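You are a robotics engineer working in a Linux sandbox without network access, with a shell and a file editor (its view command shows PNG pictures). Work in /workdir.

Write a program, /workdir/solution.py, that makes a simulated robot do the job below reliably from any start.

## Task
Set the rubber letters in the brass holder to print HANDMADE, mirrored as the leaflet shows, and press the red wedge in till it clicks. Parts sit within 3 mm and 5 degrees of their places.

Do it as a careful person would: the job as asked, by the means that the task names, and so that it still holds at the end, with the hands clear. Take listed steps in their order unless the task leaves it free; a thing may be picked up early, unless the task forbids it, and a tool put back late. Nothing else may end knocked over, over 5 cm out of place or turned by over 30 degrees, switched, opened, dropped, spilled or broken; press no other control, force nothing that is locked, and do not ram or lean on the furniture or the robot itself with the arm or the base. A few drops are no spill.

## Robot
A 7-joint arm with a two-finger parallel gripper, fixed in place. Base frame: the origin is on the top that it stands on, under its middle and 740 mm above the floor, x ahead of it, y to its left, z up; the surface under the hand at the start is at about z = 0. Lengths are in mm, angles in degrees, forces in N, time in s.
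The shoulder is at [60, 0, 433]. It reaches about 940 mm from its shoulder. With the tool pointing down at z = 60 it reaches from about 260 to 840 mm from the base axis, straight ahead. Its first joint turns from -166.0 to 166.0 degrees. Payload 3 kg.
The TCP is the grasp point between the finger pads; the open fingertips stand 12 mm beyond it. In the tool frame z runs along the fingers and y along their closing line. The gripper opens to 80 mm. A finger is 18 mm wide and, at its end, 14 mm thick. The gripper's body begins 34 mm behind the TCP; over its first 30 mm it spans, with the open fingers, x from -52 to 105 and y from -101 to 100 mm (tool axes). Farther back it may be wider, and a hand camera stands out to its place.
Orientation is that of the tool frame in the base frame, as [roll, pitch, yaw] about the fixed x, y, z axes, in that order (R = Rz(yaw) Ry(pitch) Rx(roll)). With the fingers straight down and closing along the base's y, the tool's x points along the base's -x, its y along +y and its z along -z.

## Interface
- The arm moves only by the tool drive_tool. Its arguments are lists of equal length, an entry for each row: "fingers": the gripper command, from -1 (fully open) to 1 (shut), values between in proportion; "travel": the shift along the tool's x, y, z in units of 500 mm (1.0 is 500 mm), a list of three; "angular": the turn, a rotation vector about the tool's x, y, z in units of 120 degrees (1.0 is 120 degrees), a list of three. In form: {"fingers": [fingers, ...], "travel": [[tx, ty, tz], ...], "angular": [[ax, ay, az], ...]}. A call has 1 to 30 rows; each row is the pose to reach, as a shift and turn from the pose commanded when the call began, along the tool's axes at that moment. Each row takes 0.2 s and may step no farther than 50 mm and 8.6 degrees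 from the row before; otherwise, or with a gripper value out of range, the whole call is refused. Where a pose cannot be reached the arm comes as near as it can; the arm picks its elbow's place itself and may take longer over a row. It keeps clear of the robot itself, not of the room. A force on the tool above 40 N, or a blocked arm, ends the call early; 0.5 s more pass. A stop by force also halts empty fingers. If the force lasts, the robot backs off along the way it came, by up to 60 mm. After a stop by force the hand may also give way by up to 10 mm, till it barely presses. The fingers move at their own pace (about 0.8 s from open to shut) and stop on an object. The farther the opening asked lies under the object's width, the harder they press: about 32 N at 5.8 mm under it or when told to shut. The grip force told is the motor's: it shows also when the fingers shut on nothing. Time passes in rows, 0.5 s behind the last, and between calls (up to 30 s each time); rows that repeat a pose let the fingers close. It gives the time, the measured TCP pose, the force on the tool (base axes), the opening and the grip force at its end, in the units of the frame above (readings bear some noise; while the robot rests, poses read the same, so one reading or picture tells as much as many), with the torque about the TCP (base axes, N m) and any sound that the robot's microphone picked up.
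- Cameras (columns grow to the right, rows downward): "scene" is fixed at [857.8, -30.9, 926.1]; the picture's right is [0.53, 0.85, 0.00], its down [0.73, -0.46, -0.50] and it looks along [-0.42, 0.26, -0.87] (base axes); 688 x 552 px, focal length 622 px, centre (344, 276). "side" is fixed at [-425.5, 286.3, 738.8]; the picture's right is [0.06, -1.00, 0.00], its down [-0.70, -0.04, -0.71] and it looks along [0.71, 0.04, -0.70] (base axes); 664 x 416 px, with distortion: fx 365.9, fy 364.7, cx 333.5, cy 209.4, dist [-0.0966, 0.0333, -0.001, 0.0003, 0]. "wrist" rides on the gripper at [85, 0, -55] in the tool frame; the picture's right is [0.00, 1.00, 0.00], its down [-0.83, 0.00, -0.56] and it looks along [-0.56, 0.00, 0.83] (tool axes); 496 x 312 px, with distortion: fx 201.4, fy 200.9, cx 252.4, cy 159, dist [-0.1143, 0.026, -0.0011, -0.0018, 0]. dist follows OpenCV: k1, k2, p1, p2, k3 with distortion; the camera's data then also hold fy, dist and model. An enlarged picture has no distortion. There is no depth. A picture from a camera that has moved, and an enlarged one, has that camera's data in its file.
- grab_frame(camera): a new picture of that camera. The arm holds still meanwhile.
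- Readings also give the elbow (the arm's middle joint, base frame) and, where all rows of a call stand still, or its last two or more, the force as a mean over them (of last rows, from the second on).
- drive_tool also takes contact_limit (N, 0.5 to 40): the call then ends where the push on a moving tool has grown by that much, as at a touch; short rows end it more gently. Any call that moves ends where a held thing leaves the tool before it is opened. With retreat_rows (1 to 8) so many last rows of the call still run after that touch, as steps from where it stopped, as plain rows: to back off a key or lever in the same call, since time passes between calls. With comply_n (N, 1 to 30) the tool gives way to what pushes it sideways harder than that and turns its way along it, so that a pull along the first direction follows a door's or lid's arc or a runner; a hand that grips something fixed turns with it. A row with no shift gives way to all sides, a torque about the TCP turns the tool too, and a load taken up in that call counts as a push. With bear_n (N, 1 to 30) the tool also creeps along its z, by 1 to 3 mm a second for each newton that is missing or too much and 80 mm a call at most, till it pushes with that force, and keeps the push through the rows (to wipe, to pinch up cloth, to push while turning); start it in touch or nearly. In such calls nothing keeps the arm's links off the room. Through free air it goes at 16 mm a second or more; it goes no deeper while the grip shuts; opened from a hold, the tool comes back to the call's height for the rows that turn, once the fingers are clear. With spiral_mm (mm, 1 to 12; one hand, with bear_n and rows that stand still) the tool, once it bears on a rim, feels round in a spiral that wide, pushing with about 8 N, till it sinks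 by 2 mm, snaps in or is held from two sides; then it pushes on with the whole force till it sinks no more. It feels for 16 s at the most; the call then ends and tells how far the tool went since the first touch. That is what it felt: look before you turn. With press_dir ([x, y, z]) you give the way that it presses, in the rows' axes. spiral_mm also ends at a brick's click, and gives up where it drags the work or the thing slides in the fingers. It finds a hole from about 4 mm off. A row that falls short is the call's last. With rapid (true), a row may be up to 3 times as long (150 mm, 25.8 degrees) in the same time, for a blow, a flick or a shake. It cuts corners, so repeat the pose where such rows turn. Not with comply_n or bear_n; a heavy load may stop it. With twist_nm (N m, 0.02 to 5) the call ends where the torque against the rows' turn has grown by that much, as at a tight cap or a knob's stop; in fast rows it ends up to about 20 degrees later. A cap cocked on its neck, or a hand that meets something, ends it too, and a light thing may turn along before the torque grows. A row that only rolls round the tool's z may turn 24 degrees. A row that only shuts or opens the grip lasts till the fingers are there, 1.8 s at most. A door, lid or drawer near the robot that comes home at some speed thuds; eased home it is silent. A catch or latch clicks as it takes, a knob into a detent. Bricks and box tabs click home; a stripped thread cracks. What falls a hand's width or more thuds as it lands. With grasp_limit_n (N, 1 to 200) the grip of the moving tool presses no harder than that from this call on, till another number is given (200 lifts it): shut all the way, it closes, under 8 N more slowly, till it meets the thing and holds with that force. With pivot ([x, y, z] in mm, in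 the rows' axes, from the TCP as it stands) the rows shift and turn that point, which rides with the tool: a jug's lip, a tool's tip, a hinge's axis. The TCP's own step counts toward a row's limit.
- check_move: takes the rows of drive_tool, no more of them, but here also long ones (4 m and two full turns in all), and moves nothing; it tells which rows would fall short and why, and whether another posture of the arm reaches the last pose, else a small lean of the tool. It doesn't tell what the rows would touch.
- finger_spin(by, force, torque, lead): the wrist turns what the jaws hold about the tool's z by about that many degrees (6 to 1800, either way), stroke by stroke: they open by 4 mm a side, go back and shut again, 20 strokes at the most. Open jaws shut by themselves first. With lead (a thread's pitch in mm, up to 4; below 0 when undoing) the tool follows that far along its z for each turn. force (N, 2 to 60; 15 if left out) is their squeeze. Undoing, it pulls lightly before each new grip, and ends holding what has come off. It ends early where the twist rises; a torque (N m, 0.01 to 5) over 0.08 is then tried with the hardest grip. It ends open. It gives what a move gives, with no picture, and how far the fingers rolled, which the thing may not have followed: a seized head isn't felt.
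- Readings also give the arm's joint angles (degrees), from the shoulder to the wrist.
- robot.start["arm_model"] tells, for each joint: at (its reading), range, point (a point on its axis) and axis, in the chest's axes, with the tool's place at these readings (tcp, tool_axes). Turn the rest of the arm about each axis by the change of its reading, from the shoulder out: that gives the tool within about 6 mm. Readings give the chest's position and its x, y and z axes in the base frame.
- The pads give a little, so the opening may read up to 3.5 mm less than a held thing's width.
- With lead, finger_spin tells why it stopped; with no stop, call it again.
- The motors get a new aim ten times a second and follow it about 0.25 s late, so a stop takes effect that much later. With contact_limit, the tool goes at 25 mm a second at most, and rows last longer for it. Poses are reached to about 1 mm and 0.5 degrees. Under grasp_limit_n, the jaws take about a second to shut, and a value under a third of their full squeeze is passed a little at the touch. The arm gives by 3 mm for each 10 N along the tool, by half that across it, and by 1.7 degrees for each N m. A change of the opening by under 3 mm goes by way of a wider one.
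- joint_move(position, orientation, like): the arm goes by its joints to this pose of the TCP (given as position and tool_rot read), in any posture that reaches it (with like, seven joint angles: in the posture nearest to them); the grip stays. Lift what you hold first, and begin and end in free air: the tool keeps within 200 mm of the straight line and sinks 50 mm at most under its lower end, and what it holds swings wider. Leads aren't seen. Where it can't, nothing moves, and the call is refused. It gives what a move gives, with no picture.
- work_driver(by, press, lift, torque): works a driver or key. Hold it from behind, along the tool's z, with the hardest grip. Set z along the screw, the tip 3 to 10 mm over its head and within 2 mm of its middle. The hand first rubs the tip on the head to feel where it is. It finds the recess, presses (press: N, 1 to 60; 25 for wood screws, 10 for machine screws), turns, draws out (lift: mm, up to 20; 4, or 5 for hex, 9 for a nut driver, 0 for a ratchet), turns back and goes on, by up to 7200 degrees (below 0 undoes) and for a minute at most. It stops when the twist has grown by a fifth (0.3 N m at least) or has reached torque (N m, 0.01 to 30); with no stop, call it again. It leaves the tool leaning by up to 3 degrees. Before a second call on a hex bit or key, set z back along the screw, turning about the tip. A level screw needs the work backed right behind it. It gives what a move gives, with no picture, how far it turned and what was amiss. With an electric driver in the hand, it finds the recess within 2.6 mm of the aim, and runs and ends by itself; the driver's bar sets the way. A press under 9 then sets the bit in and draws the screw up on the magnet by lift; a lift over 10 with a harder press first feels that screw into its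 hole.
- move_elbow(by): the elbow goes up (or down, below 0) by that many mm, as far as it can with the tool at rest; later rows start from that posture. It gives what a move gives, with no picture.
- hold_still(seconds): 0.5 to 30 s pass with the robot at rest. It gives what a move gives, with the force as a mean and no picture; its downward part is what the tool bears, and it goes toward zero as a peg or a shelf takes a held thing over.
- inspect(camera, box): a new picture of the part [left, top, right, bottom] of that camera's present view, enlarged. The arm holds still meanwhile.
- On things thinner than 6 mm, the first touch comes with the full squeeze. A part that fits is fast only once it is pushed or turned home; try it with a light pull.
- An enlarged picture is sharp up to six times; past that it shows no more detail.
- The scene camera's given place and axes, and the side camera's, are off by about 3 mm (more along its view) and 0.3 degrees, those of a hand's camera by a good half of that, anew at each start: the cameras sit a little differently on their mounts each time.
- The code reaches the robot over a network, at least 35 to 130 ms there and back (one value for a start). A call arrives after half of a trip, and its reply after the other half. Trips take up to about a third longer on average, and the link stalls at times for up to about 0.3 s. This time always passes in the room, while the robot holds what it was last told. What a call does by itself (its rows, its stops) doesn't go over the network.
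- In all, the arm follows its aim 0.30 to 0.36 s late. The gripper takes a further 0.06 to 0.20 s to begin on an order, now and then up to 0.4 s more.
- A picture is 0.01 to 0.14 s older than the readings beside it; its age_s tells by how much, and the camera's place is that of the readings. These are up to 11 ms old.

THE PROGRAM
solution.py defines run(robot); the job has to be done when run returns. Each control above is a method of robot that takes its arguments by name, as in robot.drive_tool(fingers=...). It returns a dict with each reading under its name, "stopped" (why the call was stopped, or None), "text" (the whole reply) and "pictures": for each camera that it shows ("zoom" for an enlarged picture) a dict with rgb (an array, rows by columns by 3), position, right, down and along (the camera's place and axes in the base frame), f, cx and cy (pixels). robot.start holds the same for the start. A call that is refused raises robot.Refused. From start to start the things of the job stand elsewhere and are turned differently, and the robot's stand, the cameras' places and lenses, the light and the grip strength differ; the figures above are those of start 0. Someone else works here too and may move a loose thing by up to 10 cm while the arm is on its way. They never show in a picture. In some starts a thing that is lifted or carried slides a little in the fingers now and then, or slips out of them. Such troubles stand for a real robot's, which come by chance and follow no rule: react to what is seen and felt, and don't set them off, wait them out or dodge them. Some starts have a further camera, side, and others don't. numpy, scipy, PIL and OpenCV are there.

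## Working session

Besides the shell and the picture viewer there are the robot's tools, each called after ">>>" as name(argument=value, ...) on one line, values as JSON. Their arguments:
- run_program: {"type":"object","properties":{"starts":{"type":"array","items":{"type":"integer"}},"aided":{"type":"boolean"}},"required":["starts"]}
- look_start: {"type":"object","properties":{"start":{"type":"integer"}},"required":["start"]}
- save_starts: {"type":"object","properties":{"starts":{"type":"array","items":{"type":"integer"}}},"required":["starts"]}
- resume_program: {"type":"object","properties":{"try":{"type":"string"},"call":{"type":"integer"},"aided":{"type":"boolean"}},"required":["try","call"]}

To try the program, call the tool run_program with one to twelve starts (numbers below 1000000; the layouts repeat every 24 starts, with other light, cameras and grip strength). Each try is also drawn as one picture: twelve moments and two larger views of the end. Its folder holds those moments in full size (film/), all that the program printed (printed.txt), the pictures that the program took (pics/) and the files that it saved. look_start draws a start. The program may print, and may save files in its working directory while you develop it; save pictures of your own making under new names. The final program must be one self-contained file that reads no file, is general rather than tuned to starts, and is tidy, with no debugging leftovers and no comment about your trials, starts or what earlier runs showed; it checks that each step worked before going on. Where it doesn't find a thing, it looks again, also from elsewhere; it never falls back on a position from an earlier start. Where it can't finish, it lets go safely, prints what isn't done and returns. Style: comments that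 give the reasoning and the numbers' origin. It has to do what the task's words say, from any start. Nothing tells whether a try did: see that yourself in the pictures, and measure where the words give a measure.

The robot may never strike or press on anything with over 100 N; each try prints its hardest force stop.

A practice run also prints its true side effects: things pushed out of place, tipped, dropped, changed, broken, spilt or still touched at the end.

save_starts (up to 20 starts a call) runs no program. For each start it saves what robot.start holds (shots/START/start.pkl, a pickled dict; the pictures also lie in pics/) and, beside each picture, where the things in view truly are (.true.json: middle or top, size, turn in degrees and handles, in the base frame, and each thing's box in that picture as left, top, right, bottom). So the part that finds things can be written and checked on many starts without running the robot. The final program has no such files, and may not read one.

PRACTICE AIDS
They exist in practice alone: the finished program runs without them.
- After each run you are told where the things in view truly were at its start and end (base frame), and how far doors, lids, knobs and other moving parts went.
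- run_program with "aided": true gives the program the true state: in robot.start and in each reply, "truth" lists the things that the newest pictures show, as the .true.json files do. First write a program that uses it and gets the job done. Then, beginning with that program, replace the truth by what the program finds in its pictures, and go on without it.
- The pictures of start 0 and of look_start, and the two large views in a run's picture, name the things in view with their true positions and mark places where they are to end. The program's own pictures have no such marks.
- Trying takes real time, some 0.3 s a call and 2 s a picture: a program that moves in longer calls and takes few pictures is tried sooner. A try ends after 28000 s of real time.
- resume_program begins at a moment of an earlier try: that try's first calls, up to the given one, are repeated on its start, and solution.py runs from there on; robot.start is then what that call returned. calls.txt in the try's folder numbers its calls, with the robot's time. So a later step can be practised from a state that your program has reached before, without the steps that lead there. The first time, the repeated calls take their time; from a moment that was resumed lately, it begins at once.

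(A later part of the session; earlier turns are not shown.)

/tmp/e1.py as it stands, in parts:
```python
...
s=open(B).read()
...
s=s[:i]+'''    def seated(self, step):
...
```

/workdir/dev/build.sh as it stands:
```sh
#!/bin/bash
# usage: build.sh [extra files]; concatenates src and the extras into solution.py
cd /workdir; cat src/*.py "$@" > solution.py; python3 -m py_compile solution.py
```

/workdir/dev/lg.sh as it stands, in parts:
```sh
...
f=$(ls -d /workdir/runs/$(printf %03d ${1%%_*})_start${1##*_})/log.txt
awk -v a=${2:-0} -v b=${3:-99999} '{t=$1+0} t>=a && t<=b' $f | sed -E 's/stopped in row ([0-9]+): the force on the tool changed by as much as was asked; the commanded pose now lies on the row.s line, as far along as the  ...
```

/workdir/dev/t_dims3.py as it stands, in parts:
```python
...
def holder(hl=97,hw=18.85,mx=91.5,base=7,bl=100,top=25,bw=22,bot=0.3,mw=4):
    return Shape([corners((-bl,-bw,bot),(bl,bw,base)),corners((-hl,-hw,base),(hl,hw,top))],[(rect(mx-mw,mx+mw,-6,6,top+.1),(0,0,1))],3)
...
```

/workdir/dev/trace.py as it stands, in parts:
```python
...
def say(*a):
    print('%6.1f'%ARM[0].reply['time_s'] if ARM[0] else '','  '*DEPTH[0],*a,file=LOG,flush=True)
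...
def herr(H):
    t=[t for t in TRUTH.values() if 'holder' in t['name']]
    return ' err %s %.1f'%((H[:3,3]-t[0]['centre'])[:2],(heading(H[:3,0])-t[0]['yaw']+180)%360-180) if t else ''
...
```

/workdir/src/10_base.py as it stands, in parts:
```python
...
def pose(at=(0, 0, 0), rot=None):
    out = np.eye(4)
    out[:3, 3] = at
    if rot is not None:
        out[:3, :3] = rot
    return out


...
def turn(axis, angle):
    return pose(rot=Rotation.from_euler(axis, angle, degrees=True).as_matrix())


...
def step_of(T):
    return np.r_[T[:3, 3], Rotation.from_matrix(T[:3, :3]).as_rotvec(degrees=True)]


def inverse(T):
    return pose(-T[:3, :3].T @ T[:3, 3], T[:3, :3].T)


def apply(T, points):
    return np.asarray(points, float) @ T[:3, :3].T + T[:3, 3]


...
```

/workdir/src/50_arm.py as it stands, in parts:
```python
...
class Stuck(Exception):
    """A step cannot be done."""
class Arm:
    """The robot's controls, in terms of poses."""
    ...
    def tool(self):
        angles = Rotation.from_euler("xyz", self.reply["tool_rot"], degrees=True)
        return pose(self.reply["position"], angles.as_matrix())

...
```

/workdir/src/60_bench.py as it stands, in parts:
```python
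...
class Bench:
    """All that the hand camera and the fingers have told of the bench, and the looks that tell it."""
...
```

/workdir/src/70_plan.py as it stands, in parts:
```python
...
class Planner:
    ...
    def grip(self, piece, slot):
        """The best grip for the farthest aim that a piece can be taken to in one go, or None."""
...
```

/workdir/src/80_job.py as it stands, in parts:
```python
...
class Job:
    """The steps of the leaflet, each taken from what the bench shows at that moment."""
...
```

View /workdir/runs/023_start127/film.png

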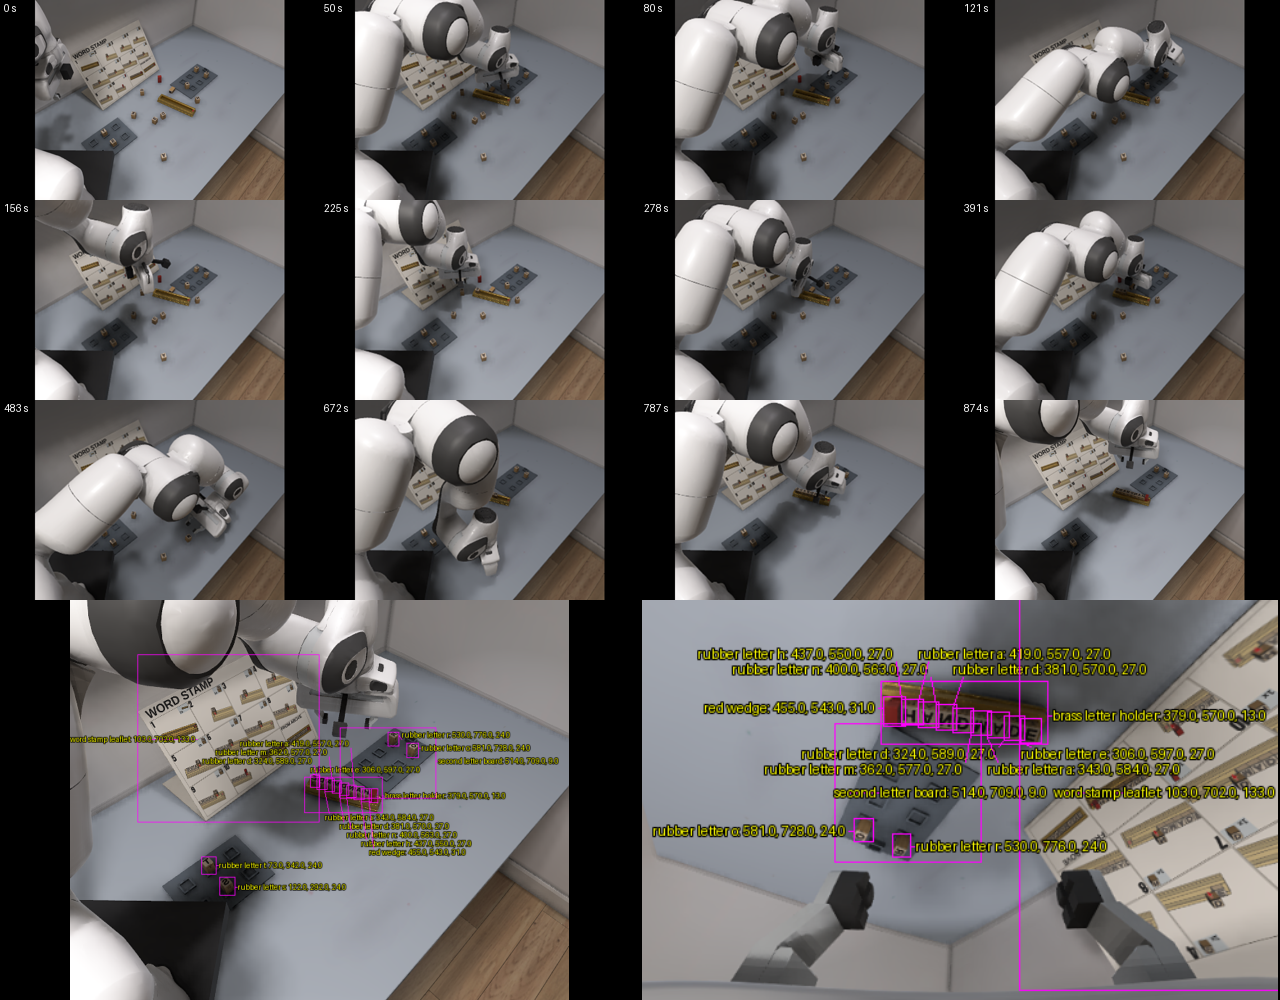

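```bash
cd /workdir; awk '$2>76 && $2<175' runs/023_start127/calls.txt | awk '{printf "%s:%s:%s ", $1,$2,substr($4,1,5)}'; echo; ls runs/023_start127/pics | wc -l; ls runs/023_start127/pics | sed -n 60,130p | tr '\n' ' '
cat > dev/measure.py <<'EOF'
"""End poses copied from run_program's replies: holder (x,y,yaw), then e d a m d n a h wedge as (x,y,z,yaw)."""
import numpy as np,sys
def check(s,txt):
    v=[float(x) for x in txt.split()]; hx,hy,hyaw=v[:3]; P=np.array(v[3:]).reshape(9,4); c,n=np.cos(np.radians(hyaw)),np.sin(np.radians(hyaw))
    x=(P[:,0]-hx)*c+(P[:,1]-hy)*n; y=-(P[:,0]-hx)*n+(P[:,1]-hy)*c; names='EDAMDNAHw'; o=np.argsort(x)
    nom=np.r_[-78.5+20*np.arange(8),79.5]; z=np.r_[[27]*8,31]
    err=np.sqrt((x[o]-nom)**2+y[o]**2+(P[o,2]-z)**2); ang=np.abs((P[:,3]-hyaw+180)%360-180)
    w=''.join(names[i] for i in o); print(s,w[::-1],'max off %.1f mm %.0f deg'%(err.max(),ang.max()),'OK' if w==names and err.max()<3 and ang.max()<5 else 'FAIL')
for line in open(sys.argv[1]): check(*line.split(':'))
EOF
cat > /tmp/e023.txt <<'EOF'
120: 263 230 -77 246 306 27 -77 251 287 27 -77 272 189 27 -77 259 248 27 -77 263 228 27 -77 267 209 27 -77 255 267 27 -77 277 170 27 -77 280 152 31 -77
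121: 351 -321 91 353 -399 27 91 352 -319 27 91 352 -359 27 91 352 -339 27 91 353 -379 27 91 351 -299 27 91 350 -279 27 91 349 -259 27 91 349 -240 31 92
122: 305 199 -99 317 276 27 -99 305 197 27 -99 299 158 27 -99 308 217 27 -99 314 256 27 -99 302 177 27 -99 311 237 27 -99 295 138 27 -99 292 119 31 -99
123: 317 115 90 317 37 27 90 317 57 27 90 317 157 27 90 317 97 27 90 317 117 27 90 317 137 27 90 317 77 27 90 318 178 27 89 318 196 31 90
124: 471 -108 40 412 -159 27 40 427 -146 27 40 443 -133 27 40 458 -120 27 40 473 -107 27 40 488 -95 27 40 503 -81 27 40 519 -69 27 40 533 -56 31 41
125: 293 447 -2 215 451 27 -2 235 449 27 -2 335 446 27 -2 275 447 27 -2 295 448 27 -2 315 446 27 -2 255 449 27 -2 355 445 27 -2 373 444 31 -2
126: 407 225 101 421 148 27 101 417 168 27 100 400 266 27 100 410 207 27 100 407 227 27 100 403 246 27 100 415 187 27 100 395 285 27 100 393 304 31 100
127: 379 570 -20 306 597 27 -20 324 589 27 -20 343 584 27 -20 362 577 27 -20 381 570 27 -20 400 563 27 -20 419 557 27 -20 437 550 27 -20 455 543 31 -20
128: 327 199 -92 330 277 27 -92 329 257 27 -92 328 237 27 -92 328 217 27 -92 327 197 27 -92 327 177 27 -92 326 157 27 -92 326 137 27 -92 325 118 31 -92
129: 460 156 118 497 87 27 118 487 105 27 118 478 122 27 118 469 140 27 118 459 158 27 118 450 176 27 118 440 193 27 118 431 211 27 118 423 228 31 117
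130: 272 336 -9 195 349 27 -9 274 336 27 -9 235 342 27 -9 254 339 27 -9 215 345 27 -9 294 333 27 -9 314 330 27 -9 333 326 27 -9 352 324 31 -9
131: 292 210 114 324 139 27 114 290 211 27 114 275 248 27 114 299 193 27 114 315 157 27 114 283 230 27 114 307 175 27 114 267 267 27 113 259 284 31 113
EOF
echo; python dev/measure.py /tmp/e023.txt
```

```text
40:79.4:joint 41:79.7:inspe 42:79.8:inspe 43:79.9:inspe 44:84.0:joint 45:87.6:joint 46:87.7:inspe 47:89.8:joint 48:89.9:inspe 49:90.0:inspe 50:90.1:inspe 51:93.9:joint 52:94.0:grab_ 53:94.3:inspe 54:98.5:inspe 55:100.1:inspe 56:101.7:inspe 57:103.1:inspe 58:104.1:inspe 59:105.4:inspe 60:107.2:inspe 61:108.8:inspe 62:114.2:joint 63:116.0:joint 64:116.1:inspe 65:121.1:joint 66:121.2:inspe 67:124.6:joint 68:126.3:joint 69:126.4:inspe 70:131.6:joint 71:134.8:joint 72:134.9:inspe 73:138.4:joint 74:138.7:inspe 75:143.1:joint 76:145.1:joint 77:145.2:grab_ 78:145.5:inspe 79:147.2:inspe 80:149.2:inspe 81:150.9:inspe 82:155.8:drive 83:156.9:drive 84:158.8:joint 85:158.9:grab_ 86:159.2:inspe 87:161.6:drive 88:161.7:inspe 89:165.7:drive 90:165.8:inspe 91:168.5:drive 92:172.1:drive 93:173.2:drive 94:174.4:drive 
316
057_zoom.png 059_zoom.json 059_zoom.png 060_zoom.json 060_zoom.png 061_zoom.json 061_zoom.png 064_wrist.json 064_wrist.png 065_zoom.json 065_zoom.png 066_zoom.json 066_zoom.png 067_zoom.json 067_zoom.png 069_zoom.json 069_zoom.png 070_zoom.json 070_zoom.png 071_zoom.json 071_zoom.png 072_zoom.json 072_zoom.png 074_zoom.json 074_zoom.png 075_zoom.json 075_zoom.png 079_zoom.json 079_zoom.png 082_zoom.json 082_zoom.png 085_zoom.json 085_zoom.png 089_zoom.json 089_zoom.png 091_zoom.json 091_zoom.png 095_wrist.json 095_wrist.png 096_zoom.json 096_zoom.png 097_zoom.json 097_zoom.png 099_zoom.json 099_zoom.png 100_zoom.json 100_zoom.png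 105_wrist.json 105_wrist.png 106_zoom.json 106_zoom.png 108_zoom.json 108_zoom.png 111_zoom.json 111_zoom.png 123_zoom.json 123_zoom.png 125_wrist.json 125_wrist.png 126_zoom.json 126_zoom.png 144_zoom.json 144_zoom.png 149_wrist.json 149_wrist.png 151_zoom.json 151_zoom.png 153_zoom.json 153_zoom.png 162_zoom.json 162_zoom.png 
120 wHANDMADE max off 1.2 mm 0 deg OK
121 wHANDMADE max off 1.6 mm 1 deg OK
122 wHANDMADE max off 1.6 mm 0 deg OK
123 wHANDMADE max off 1.8 mm 1 deg OK
124 wHANDMADE max off 1.5 mm 1 deg OK
125 wHANDMADE max off 1.3 mm 0 deg OK
126 wHANDMADE max off 1.5 mm 1 deg OK
127 wHANDMADE max off 1.6 mm 0 deg OK
128 wHANDMADE max off 1.7 mm 0 deg OK
129 wHANDMADE max off 1.8 mm 1 deg OK
130 wHANDMADE max off 1.5 mm 0 deg OK
131 wHANDMADE max off 1.5 mm 1 deg OK
```

View /workdir/runs/023_start123/film.png

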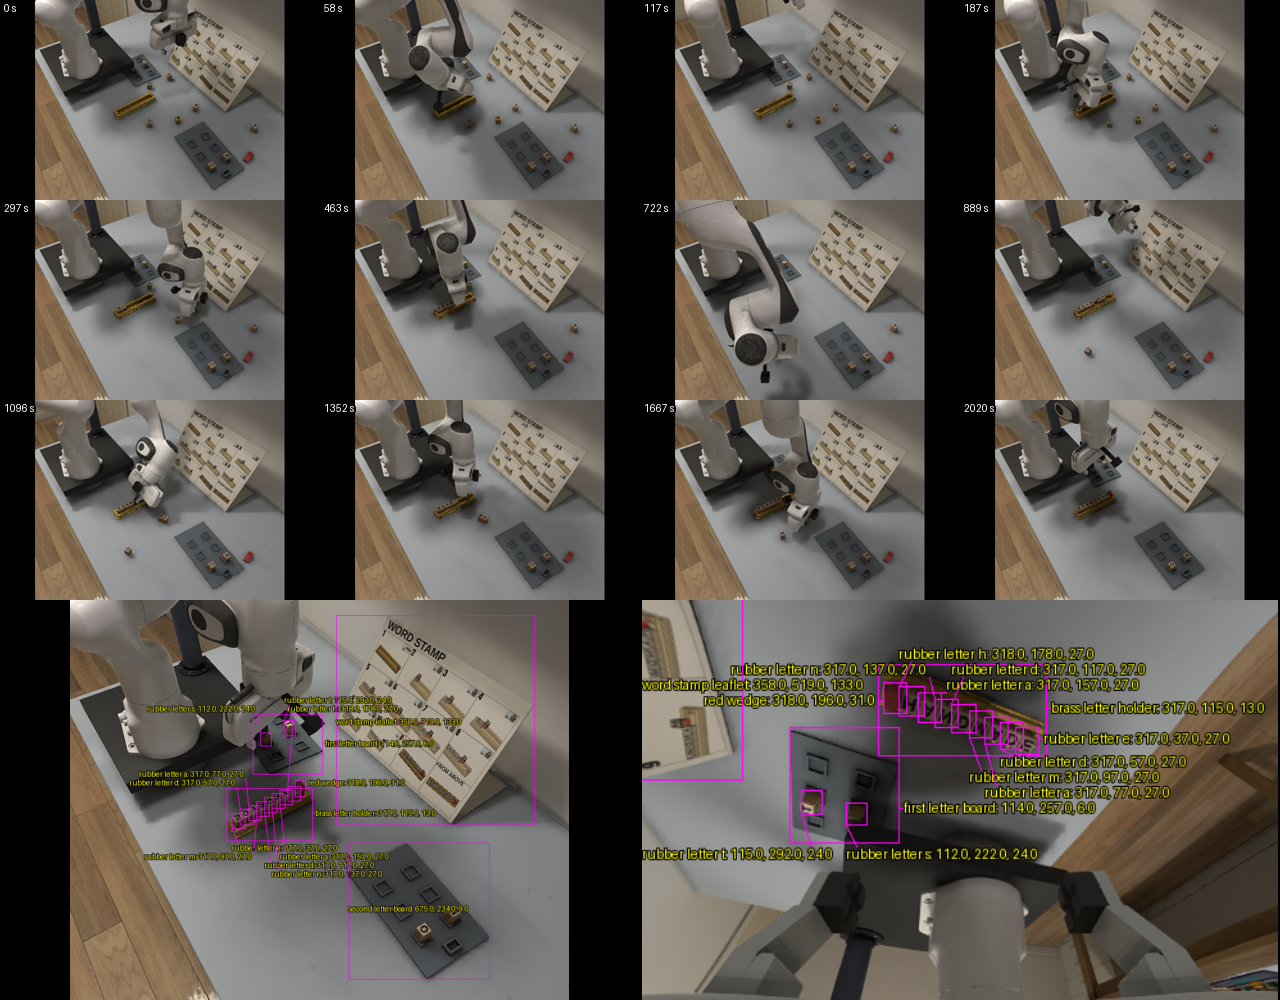

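```bash
cd /workdir; ls runs/023_start123/film; python - <<'EOF'
import glob,re
L=[l.split() for l in open('/workdir/runs/023_start123/calls.txt')]
# condensed call list
out=[];last=None
for l in L:
    k=l[3][0]
    if k!=last: out.append('%s%s@%.0f'%(k,l[0],float(l[1])))
    last=k
print(' '.join(o for o in out if o[0]=='g'))
print(len(glob.glob('/workdir/runs/023_start123/pics/*.png')))
print(' '.join(sorted([f.split('/')[-1][:-4] for f in glob.glob('/workdir/runs/023_start123/pics/*wrist.png')],key=lambda s:int(s.split('_')[0]))))
EOF
tail -3 runs/023_start123/calls.txt; cat runs/023_start123/pics/000_wrist.json | head -30
```

```text
00_0s.png
01_58s.png
02_117s.png
03_187s.png
04_297s.png
05_463s.png
06_722s.png
07_889s.png
08_1096s.png
09_1352s.png
10_1667s.png
11_2020s.png
g3@17 g5@19 g7@23 g11@30 g34@64 g42@75 g46@80 g48@82 g50@85 g53@91 g61@110 g68@123 g86@152 g113@192 g129@221 g177@284 g192@310 g210@341 g229@373 g253@407 g267@433 g293@473 g303@492 g317@514 g345@566 g358@588 g363@601 g393@656 g406@676 g411@685 g429@714 g437@728 g453@755 g479@794 g494@820 g501@835 g539@890 g559@926 g598@980 g606@990 g615@1005 g631@1031 g662@1087 g697@1147 g719@1182 g733@1205 g747@1225 g757@1239 g769@1258 g783@1277 g793@1290 g810@1317 g830@1346 g844@1370 g858@1391 g874@1415 g886@1434 g902@1458 g914@1477 g930@1502 g942@1521 g959@1549 g976@1576 g1000@1614 g1013@1636 g1027@1657 g1044@1684 g1073@1723 g1090@1751 g1124@1803 g1139@1843 g1153@1873 g1172@1914 g1192@1962
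318
000_wrist 004_wrist 006_wrist 009_wrist 014_wrist 043_wrist 053_wrist 057_wrist 060_wrist 062_wrist 066_wrist 076_wrist 084_wrist 106_wrist 137_wrist 155_wrist 208_wrist 224_wrist 244_wrist 265_wrist 290_wrist 305_wrist 333_wrist 344_wrist 358_wrist 388_wrist 402_wrist 407_wrist 439_wrist 452_wrist 458_wrist 476_wrist 485_wrist 501_wrist 528_wrist 544_wrist 551_wrist 591_wrist 611_wrist 651_wrist 660_wrist 669_wrist 685_wrist 717_wrist 753_wrist 776_wrist 790_wrist 805_wrist 815_wrist 827_wrist 841_wrist 852_wrist 869_wrist 889_wrist 904_wrist 918_wrist 934_wrist 947_wrist 963_wrist 975_wrist 992_wrist 1004_wrist 1021_wrist 1038_wrist 1063_wrist 1076_wrist 1090_wrist 1108_wrist 1137_wrist 1154_wrist 1189_wrist 1204_wrist 1219_wrist 1238_wrist 1260_wrist
1234 2017.5 s joint_move
1235 2019.0 s drive_tool
1236 2020.1 s drive_tool
{"position": [247.0, 306.6, 315.1], "right": [0.0015, 1.0, -0.0007], "down": [0.8269, -0.0008, 0.5623], "along": [0.5623, -0.0014, -0.8269], "f": 201.4, "cx": 252.4, "cy": 159.0, "fy": 200.9, "dist": [-0.1143, 0.026, -0.0011, -0.0018, 0], "model": "radial", "age_s": 0.034}
```

```bash
cd /workdir; cat > /tmp/mont.py <<'EOF'
import sys,glob,cv2,numpy as np
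d,a,b,out=sys.argv[1],int(sys.argv[2]),int(sys.argv[3]),sys.argv[4]
fs=sorted([(int(f.split('/')[-1].split('_')[0]),f) for f in glob.glob(d+'/pics/*.png')]); fs=[x for x in fs if a<=x[0]<=b]
W,H=330,208; ims=[]
for n,f in fs:
    im=cv2.resize(cv2.imread(f),(W,H),interpolation=cv2.INTER_AREA); im=np.clip(im*1.35,0,255).astype(np.uint8); cv2.putText(im,str(n),(4,16),0,0.55,(0,255,255),1); ims.append(im)
while len(ims)%5: ims.append(np.zeros((H,W,3),np.uint8))
cv2.imwrite(out,np.vstack([np.hstack(ims[i:i+5]) for i in range(0,len(ims),5)])); print(len(fs))
EOF
python /tmp/mont.py runs/023_start123 333 460 /tmp/m1.png; python /tmp/mont.py runs/023_start123 461 612 /tmp/m2.png
```

```text
40
28
```

View /tmp/m1.png

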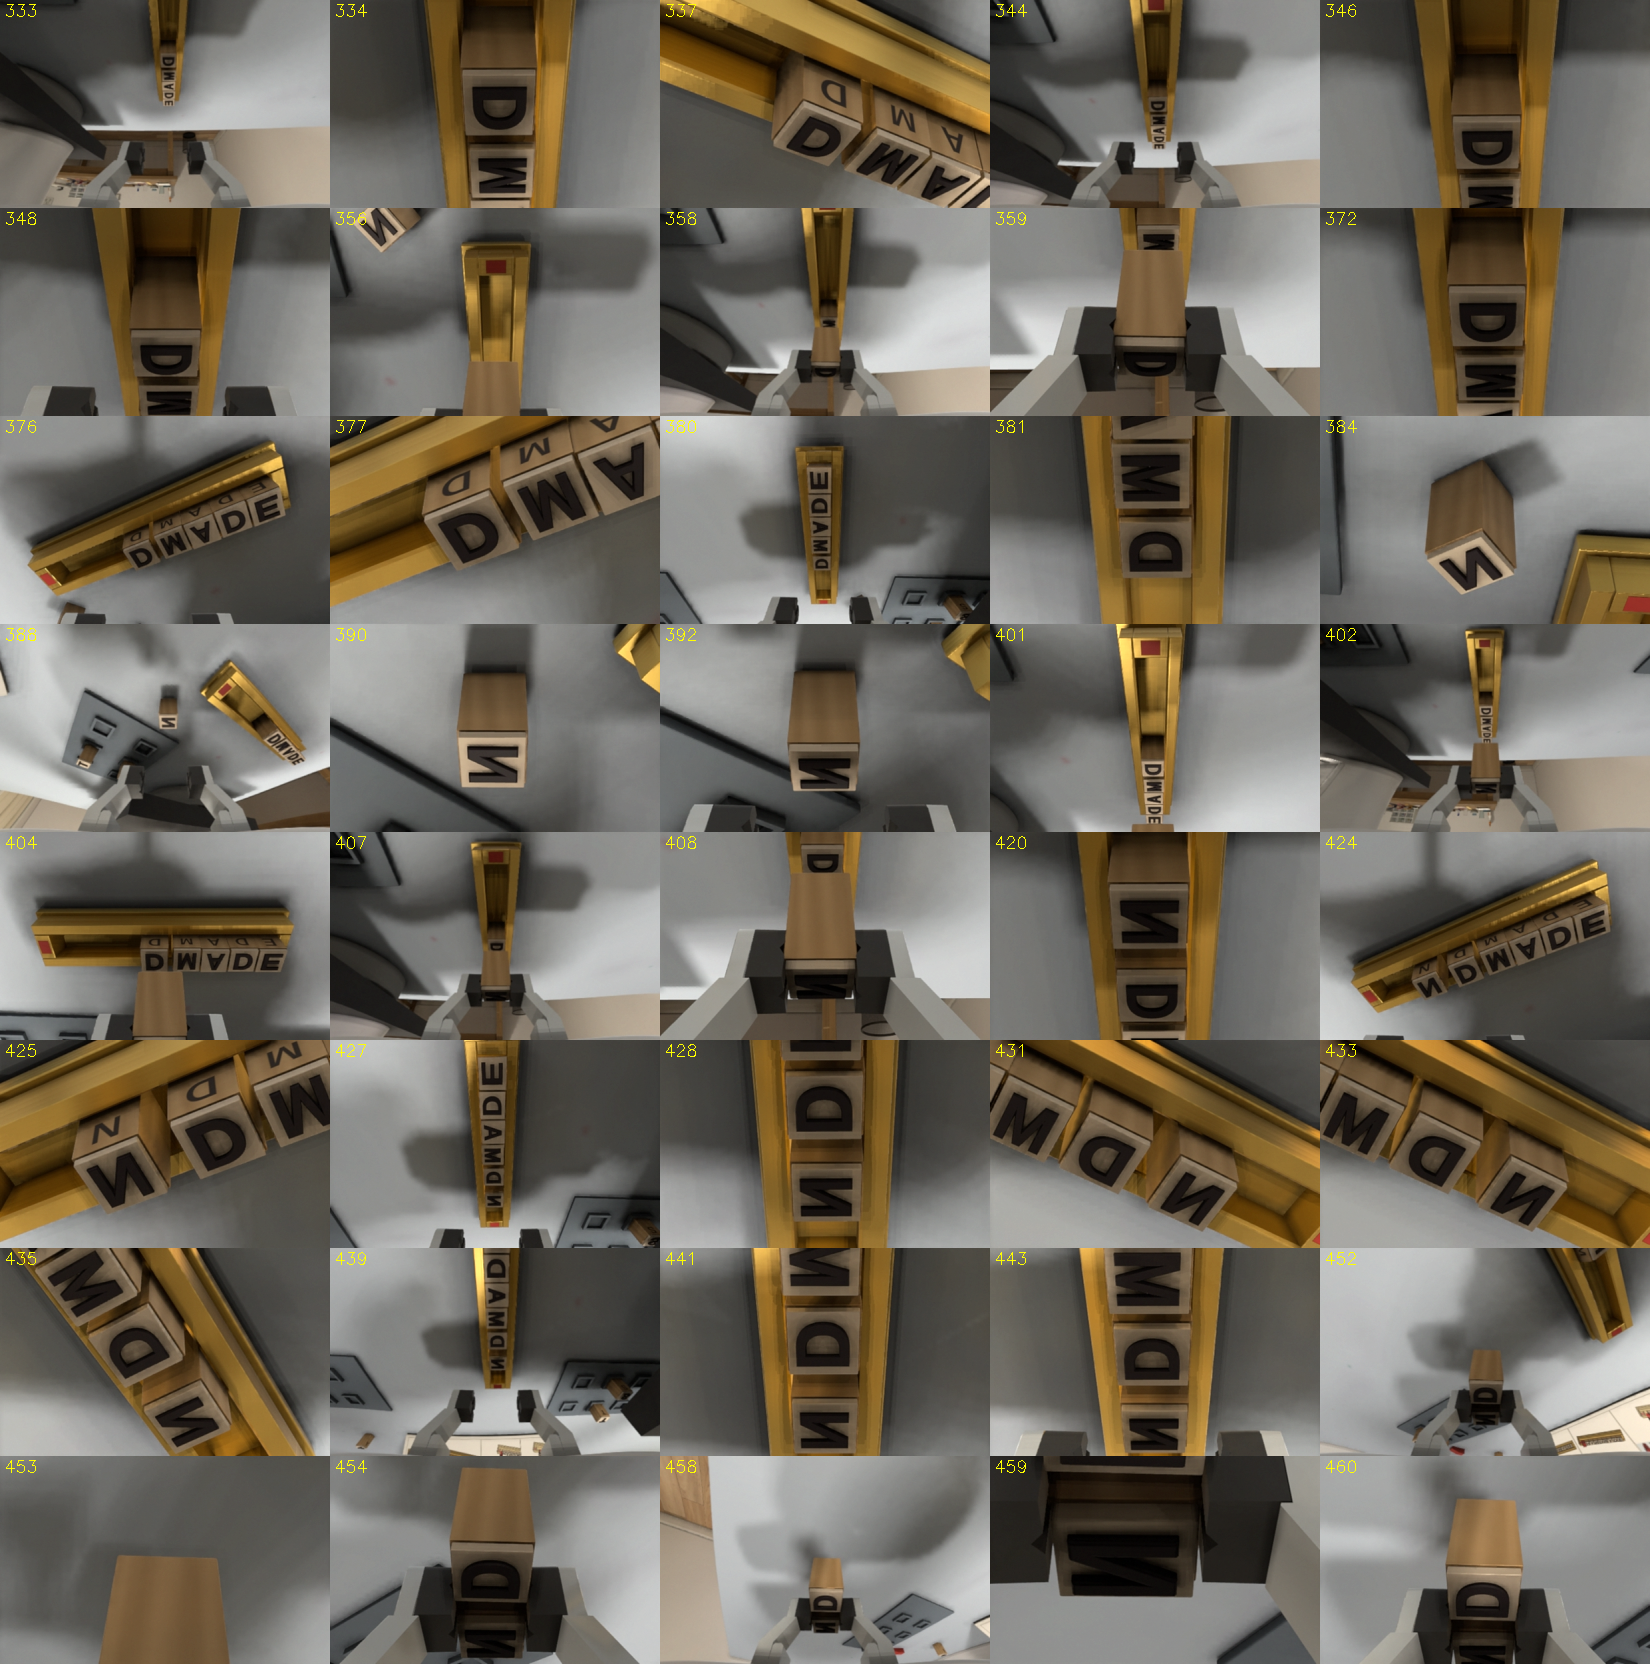

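```bash
cd /workdir; cat dev/trace.py; grep -n -A14 "insert (" runs/022_start53/log.txt | cut -c1-260 | sed -E 's/stopped in row ([0-9]+): the force on the tool changed by as much as was asked; the commanded pose now lies on the row.s line, as far along as the tool got/touch r\1/' | sed -n 1,40p
```

```text
# ---- development tracing (not part of the final program)
import functools,time,traceback,pickle
np.set_printoptions(precision=1,suppress=True,linewidth=220)
DEPTH=[0]; ARM=[None]; SHOTS=[]; TRUTH={}; LOG=open('log.txt','w'); NPIC=[0]
def say(*a):
    print('%6.1f'%ARM[0].reply['time_s'] if ARM[0] else '','  '*DEPTH[0],*a,file=LOG,flush=True)
def brief(x):
    if isinstance(x,Piece): return '<%s%s %s up%s n%d %s>'%(x.name,'' if x.oriented else '?',x.centre.round(1),(x.pose[2,:3].round(1)+0).tolist(),len(x.looks),'%.2f'%getattr(x,'vote',0))
    if isinstance(x,Grip): return 'Grip(w%.0f %s %s %s J%s)'%(x.width,step_of(inverse(x.held)),'K' if x.askew else '',np.array(x.way.shifts).round().tolist(),x.way.joints.round())
    if isinstance(x,Place): return 'Place(%s %s)'%(step_of(x.pose),x.in_slot)
    if isinstance(x,np.ndarray): return str(step_of(x)) if x.shape==(4,4) else str(x)
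    if isinstance(x,View): return 'view'
    if isinstance(x,(tuple,list)): return '('+', '.join(map(brief,x))+')'
    if callable(x) or isinstance(x,Way): return '.'
    if isinstance(x,float): return '%.2f'%x
    return str(x)[:60]
def traced(owner,name,enter=True,after=None,show=True):
    f=getattr(owner,name) if owner else globals()[name]
    @functools.wraps(f)
    def g(*a,**k):
        args=brief(a[1:] if owner else a) if show else ''
        if enter: say(name,args)
        DEPTH[0]+=1
        try: r=f(*a,**k)
        finally: DEPTH[0]-=1
        extra=after(a,r) if after else ''
        if not enter or r is not None or extra: say(name,'' if enter else args,'->',brief(r),extra)
        return r
    if owner: setattr(owner,name,g)
    else: globals()[name]=g
for n in 'survey take bring insert set_down press_wedge drag_holder confirm advance see_hold'.split(): traced(Job,n)
for n in 'study calibrate find_holder search search_holder take_stock clear_doubt check_row seated'.split(): traced(Bench,n)
traced(Bench,'see',False,lambda a,r:'#%d '%NPIC[0]+brief(a[1])+terr(a[1]),False)
traced(Bench,'examine',False,lambda a,r:'#%d '%NPIC[0]+' '.join(brief(p)+terr(p) for p in a[0].loose if length(p.centre-a[1])<35 and p.looks and p.looks[-1][0].number==NPIC[0]))
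traced(Bench,'track_holder',False,lambda a,r:brief(a[0].holder)+herr(a[0].holder),False)
traced(Bench,'spot_holder',False,lambda a,r:brief(a[0].holder))
traced(Bench,'look',False,lambda a,r:'loose %s doubts %s'%(''.join((p.name or '?')[0] for p in a[0].loose),brief(a[0].doubts)),False)
for n in 'grip place holder_drag'.split(): traced(Planner,n,False,show=False)
traced(None,'locate_leaflet',False,show=False); traced(None,'square_to_wall',False,show=False)
def terr(p):
    ts=[t for t in TRUTH.values() if 'board' not in t['name']]
    if not ts: return ''
    t=min(ts,key=lambda t:length(np.array(t['centre'])-p.centre)); return ' truth %s err %s'%(t['name'][-5:],p.centre-t['centre'])
def herr(H):
    t=[t for t in TRUTH.values() if 'holder' in t['name']]
    return ' err %s %.1f'%((H[:3,3]-t[0]['centre'])[:2],(heading(H[:3,0])-t[0]['yaw']+180)%360-180) if t else ''
_call=Arm.call
def call(self,control,**k):
    ARM[0]=self; before=self.reply; ok=_call(self,control,**k); r=self.reply
    if r is before: say('REFUSED',control.__name__,str(k)[:200])
    elif r['stopped'] or 'heard' in r['text']: say('STOP',r['stopped'],r['position'],r['force'],r['opening'],[l for l in r['text'].splitlines() if l.startswith('heard')])
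    elif length(r['force'])>3: say('force',r['position'],r['force'])
    if self.room is not None and r is not before:
        g=self.room.arm_gap(self.joints[None])[0]
        if g<4 or abs(self.joints[2])>42 and abs(self.joints[1])>15: say('ARM gap %.0f'%g,control.__name__,self.joints.round(),r['position'])
    return ok
Arm.call=call
_travel=Arm.travel
def travel(self,end):
    ok=_travel(self,end)
    if not ok: say('TRAVEL FAILED',end,self.joints)
    elif np.abs(self.joints-end).max()>8: say('POSTURE DIFFERS',end,self.joints)
    return ok
Arm.travel=travel
_view=Arm.view
def view(self,picture):
    v=_view(self,picture); NPIC[0]+=1; v.number=NPIC[0]
    if NPIC[0]>330: raise RuntimeError('picture cap')
    SHOTS.append(dict(n=NPIC[0],t=self.reply['time_s'],jpg=cv2.imencode('.png',v.rgb.astype(np.uint8))[1],K=v.K,told=v.told,mount=self.mount,screens=v.screens,tool=self.tool,truth=list(TRUTH.values()))); return v
Arm.view=view
_fit=fit
def fit(views,shape,T,spread,*a,**k):
    r=_fit(views,shape,T,spread,*a,**k)
    import sys
    who=sys._getframe(1).f_code.co_name
    if who in('seated','calibrate') or who=='fit_holder' and len(k['reaches'])>3 or who=='refit' and tuple(sys._getframe(1).f_locals['step'])==(0,0,0):
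        say('   fit',who,'#%s'%[getattr(v,'number',0) for v in views],step_of(inverse(T)@r[0]),'%.2f'%r[1],brief(r[2:]))
    return r
_run=run
def run(robot):
    for name in ('grab_frame','inspect'):
        def wrap(f):
            def g(**k):
                r=f(**k); tr=r.get('truth')
                if tr:
                    TRUTH.clear()
                    for t in (tr if isinstance(tr,list) else tr['things']): TRUTH[(t['name'],tuple(t['centre']))]=t
                return r
            return g
        try: setattr(robot,name,wrap(getattr(robot,name)))
        except Exception as e: print(e)
    t0=time.time()
    try: _run(robot)
    except Exception: print(traceback.format_exc()[-1500:]); say(traceback.format_exc())
    print('pictures',NPIC[0],'real %.0f cpu %.0f'%(time.time()-t0,time.process_time()),'drops',ARM[0] and ARM[0].drops)
    pickle.dump(SHOTS,open('shots.pkl','wb'))
54: 120.2      insert (<E [397.  690.9  18.1] up[0.0, 0.0, 1.0] n3 0.73>, Grip(w20 [  0.8  -0.4  15.  180.   -0.   -0.7]  [[0.0, 0.0, 28.0], [0.0, 0.0, 72.0]] J[ 64.  68.   0.  58.   0.  54. -69.]), [-78.5   0.   27.    0.    0.    0. ], (([ 0.  0. 28.], [ 0. 
55- 132.6        STOP touch r7 [216.3, 450.6, 50.0] [1.4, -0.6, 0.6] 19.1 []
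56- 135.7        STOP touch r12 [216.4, 450.7, 42.2] [0.4, -1.0, 0.0] 19.1 []
57- 142.3      insert  -> True 
58- 142.3  advance ()
59- 142.3    confirm (<E? [215.6 451.2  27.2] up[0.0, 0.0, 1.0] n0 0.73>)
60- 142.3      seated (0)
61- 142.3      seated  -> <E [215.8 451.   27.2] up[0.0, 0.0, 1.0] n1 0.54> 
62- 142.3    confirm  -> True 
63- 142.3  advance ()
64- 142.3    study (<D [334.9 541.9  18.1] up[0.0, 0.0, 1.0] n1 0.57>)
65- 142.3    grip  -> Grip(w20 [  2.   0.  13.   0. 180.   0.]  [[0.0, -0.0, 28.0], [0.0, -0.0, 72.0]] J[  63.   41.    0.  112.    0.   27. -127.]) 
66- 142.3    take (<D [334.9 541.9  18.1] up[0.0, 0.0, 1.0] n1 0.57>, Grip(w20 [  2.   0.  13.   0. 180.   0.]  [[0.0, -0.0, 28.0], [0.0, -0.0, 72.0]] J[  63.   41.    0.  112.    0.   27. -127.]))
67- 149.1      look  -> view loose MDTSDHARwAN doubts ([275.  128.7  15. ])
68- 149.1      see  -> True #37 <M [301.4 592.4  18. ] up[0.0, 0.0, 1.0] n2 0.67> truth ter m err [1.4 0.4 0. ]
--
82: 179.3      insert (<D [334.9 541.9  18.1] up[0.0, 0.0, 1.0] n3 0.57>, Grip(w20 [ -0.1   0.2  13.3   0.  179.9  -0. ]  [[0.0, -0.0, 28.0], [0.0, -0.0, 72.0]] J[  63.   41.    0.  112.    0.   27. -127.]), [-58.5   0.   27.    0.    0.    0. ], (([ 0.  0. 28
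83- 191.8        STOP touch r7 [235.0, 450.0, 47.9] [0.8, -0.1, -0.7] 19.3 []
84- 194.7        STOP touch r11 [235.4, 450.2, 40.6] [0.3, -0.3, 1.4] 19.3 []
85- 201.7      insert  -> True 
86- 201.7  advance ()
87- 201.7    confirm (<D? [235.5 449.9  27.3] up[0.0, 0.0, 1.0] n0 0.57>)
88- 201.7      seated (1)
89- 201.7      seated  -> <D [235.5 450.1  27.1] up[0.0, 0.0, 1.0] n1 0.57> 
90- 201.7    confirm  -> True 
91- 201.7  advance ()
92- 201.7    study (<A [269.3 381.2  18.1] up[0.0, 0.0, 1.0] n1 0.58>)
93- 201.7    grip  -> Grip(w20 [  2.  -0.  13. 180.   0.   0.]  [[-0.0, -0.0, 28.0], [-0.0, -0.0, 72.0]] J[ 69.  27.  -5. 146.  14.   8. 102.]) 
94- 201.7    take (<A [269.3 381.2  18.1] up[0.0, 0.0, 1.0] n1 0.58>, Grip(w20 [  2.  -0.  13. 180.   0.   0.]  [[-0.0, -0.0, 28.0], [-0.0, -0.0, 72.0]] J[ 69.  27.  -5. 146.  14.   8. 102.]))
95- 207.8      look  -> view loose MDTSHARwAN doubts ([275.  128.7  15. ])
96- 207.8      see  -> True #45 <A [313.2 335.6  18.2] up[0.0, 0.0, 1.0] n2 0.57> truth ter a err [1.2 0.6 0.2]
--
125: 261.9      insert (<A [351.7 397.3  18.1] up[0.0, 0.0, 1.0] n3 0.60>, Grip(w20 [  0.9  -0.2  20.3 180.   -0.   -1.5]  [[0.0, 0.0, 28.0], [0.0, 0.0, 72.0]] J[ 55.  29.  -0. 135.   4.  15. 101.]), [-38.5   0.   27.    0.    0.    0. ], (([ 0.  0. 28.], [ 0.
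126- 273.2        STOP touch r6 [257.3, 448.8, 55.0] [1.7, -0.1, -0.2] 19.1 []
127- 276.1        STOP touch r11 [257.5, 448.9, 47.9] [0.6, -0.2, 1.5] 19.1 []
128- 283.4      insert  -> True 
129- 283.4  advance ()
130- 283.4    confirm (<A? [256.6 449.2  27.6] up[0.0, 0.0, 1.0] n0 0.60>)
131- 283.4      seated (2)
132- 283.4      seated  -> <A [256.1 449.6  27.1] up[0.0, 0.0, 1.0] n1 0.57> 
```

View /tmp/m2.png

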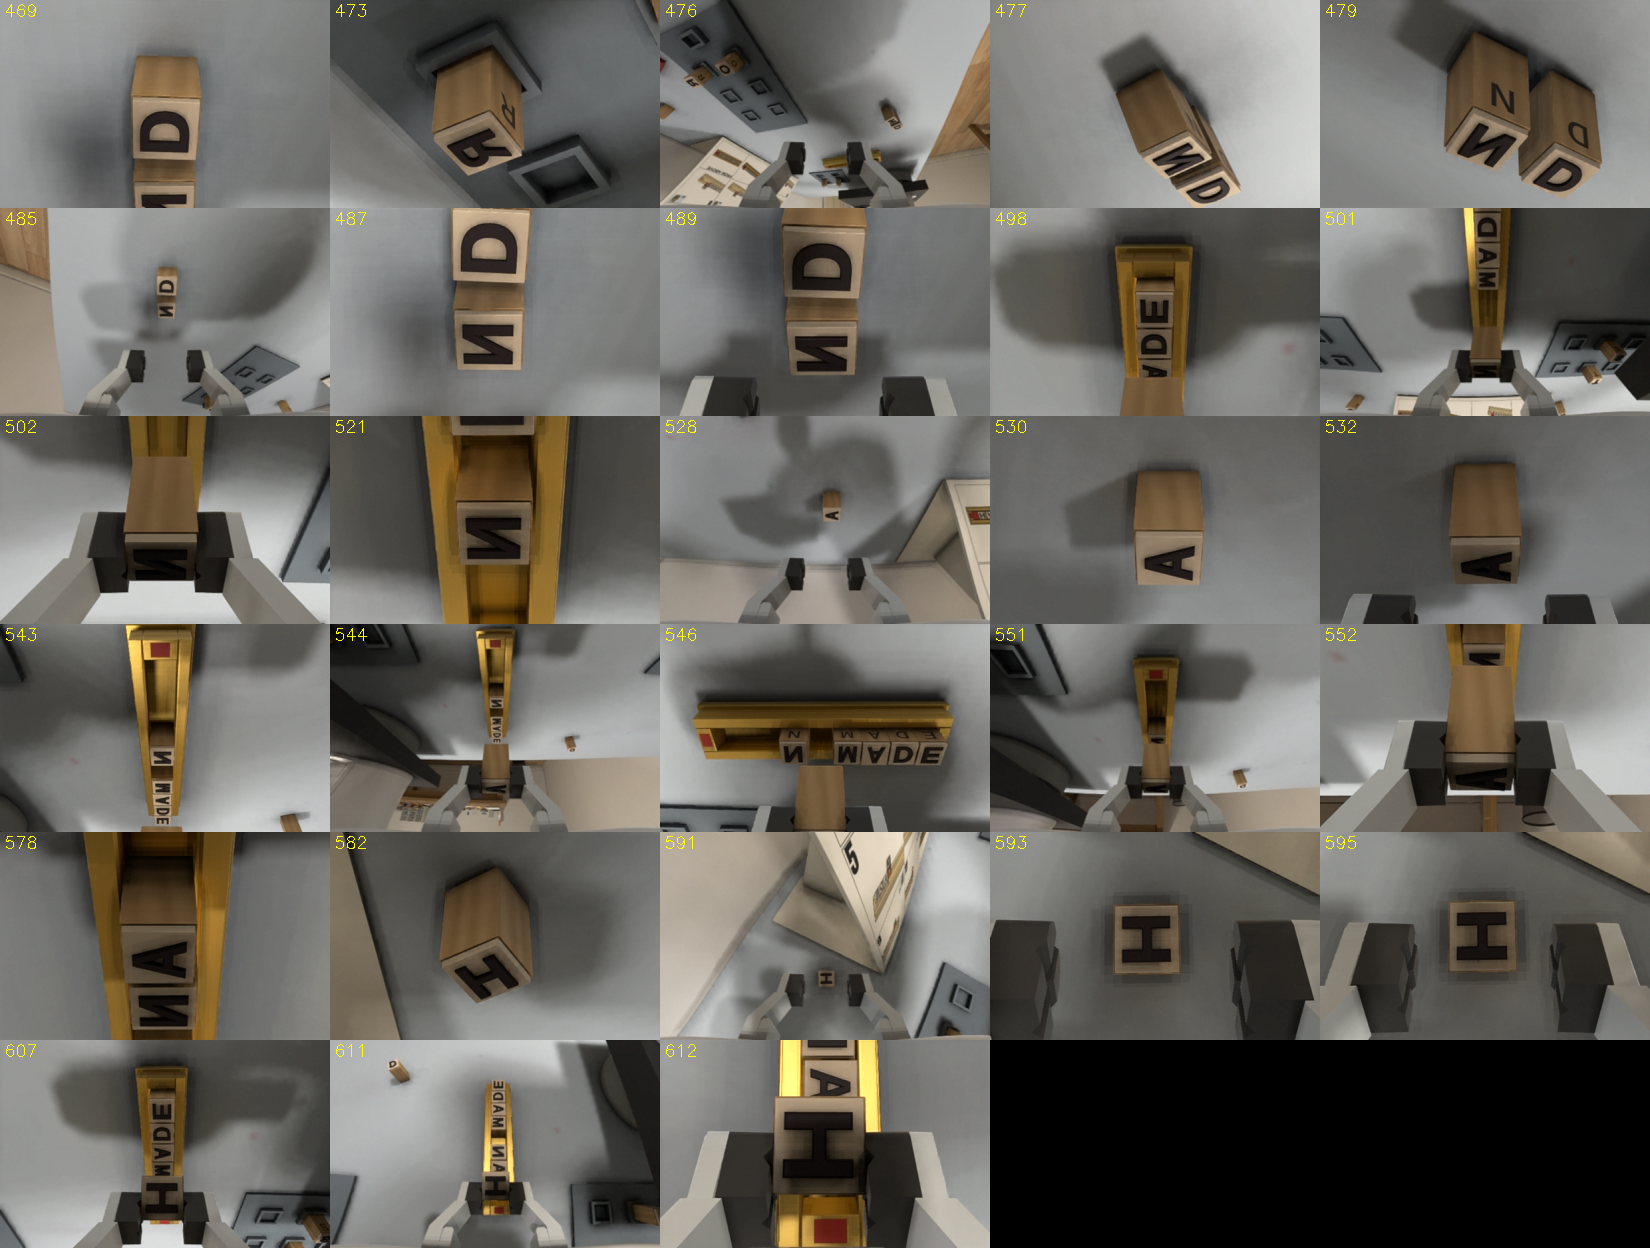

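```bash
cd /workdir; cat > dev/trace_insert.py <<'EOF'

# ---- development: every move of an insertion, in the slot's frame
_ins=Job.insert; CUR=[None]
def insert(self,piece,grip,slot,way):
    CUR[0]=(self.bench.holder@slot,grip.held)
    try: return _ins(self,piece,grip,slot,way)
    finally: CUR[0]=None
Job.insert=insert
_call2=Arm.call
def call(self,control,**k):
    ok=_call2(self,control,**k)
    if CUR[0] is not None and 'travel' in k and np.abs(k['travel']).max()>0:
        T,held=CUR[0]; r=self.reply
        say('  mv',len(k['travel']),k.get('contact_limit'),'ok' if ok else 'TOUCH',step_of(inverse(T)@self.tool@held),'F',T[:3,:3].T@r['force'],'M',(100*T[:3,:3].T@r['moment']).round())
    return ok
Arm.call=call
def row_truth(self):
    t=[t for t in TRUTH.values() if 'holder' in t['name']]
    if not t: return ''
    H=pose(np.array(t[0]['centre'])*(1,1,0))@turn('z',t[0]['yaw']); out=[]
    for p in TRUTH.values():
        at=apply(inverse(H),p['centre'])
        if abs(at[0])<100 and abs(at[1])<12 and 'holder' not in p['name']: out.append((at[0],p['name'][-1]))
    return ' '.join('%s%+.1f'%(n,(x+88.5)%20-10) for x,n in sorted(out))+herr(self.holder)
_seated2=Bench.seated
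def seated(self,step):
    r=_seated2(self,step); say('  row',row_truth(self)); return r
Bench.seated=seated
EOF
cat > /tmp/cap.py <<'EOF'
_adv=Job.advance
def advance(self):
    if self.arm.reply['time_s']>760: raise Stuck('time cap')
    _adv(self)
Job.advance=advance
EOF
dev/build.sh dev/trace.py dev/trace_insert.py /tmp/cap.py
```

```text
(no output)
```

>>> run_program(starts=[123], aided=true)

```text
start 123: the program ran to its end; ended at 779 s after 466 calls; force stops 0; side effects: none; picture: runs/024_start123/film.png
truly, at the start (base frame, mm): brass letter holder middle [317.0, 115.0, 13.0], turned 90.0 degrees; rubber letter e middle [16.0, 227.0, 24.0], turned 92.0 degrees; rubber letter d middle [441.0, 114.0, 18.0], turned -132.0 degrees; rubber letter a middle [706.0, 461.0, 18.0], turned -90.0 degrees; rubber letter m middle [495.0, 224.0, 18.0], turned -26.0 degrees; rubber letter d middle [260.0, 346.0, 18.0], turned -100.0 degrees; rubber letter n middle [257.0, 232.0, 18.0], turned 36.0 degrees; rubber letter a middle [485.0, 329.0, 18.0], turned -152.0 degrees; rubber letter h middle [108.0, 487.0, 18.0], turned -150.0 degrees; red wedge middle [781.0, 347.0, 7.0], turned -168.0 degrees; word stamp leaflet middle [358.0, 519.0, 133.0], turned 2.0 degrees; rubber letter t middle [115.0, 292.0, 24.0], turned -3.0 degrees; rubber letter s middle [112.0, 222.0, 24.0], turned -3.0 degrees; first letter board middle [114.0, 257.0, 6.0], turned -3.0 degrees; second letter board middle [675.0, 234.0, 9.0], turned -3.0 degrees
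truly, at the end (base frame, mm): brass letter holder middle [317.0, 115.0, 13.0], turned 90.0 degrees; rubber letter e middle [316.0, 37.0, 27.0], turned 90.0 degrees; rubber letter d middle [316.0, 57.0, 27.0], turned 90.0 degrees; rubber letter a middle [316.0, 158.0, 27.0], turned 89.0 degrees; rubber letter m middle [316.0, 97.0, 27.0], turned 89.0 degrees; rubber letter d middle [316.0, 117.0, 27.0], turned 89.0 degrees; rubber letter n middle [317.0, 137.0, 27.0], turned 89.0 degrees; rubber letter a middle [316.0, 77.0, 27.0], turned 90.0 degrees; rubber letter h middle [108.0, 487.0, 18.0], turned -150.0 degrees; red wedge middle [781.0, 347.0, 7.0], turned -168.0 degrees; rubber letter s middle [112.0, 222.0, 24.0], turned -3.0 degrees; first letter board middle [114.0, 257.0, 6.0], turned -3.0 degrees; rubber letter t middle [115.0, 292.0, 24.0], turned -3.0 degrees; second letter board middle [675.0, 234.0, 9.0], turned -3.0 degrees
Not finished: time cap. Not done: A, H, wedge.
pictures 116 real 1079 cpu 190 drops []
```

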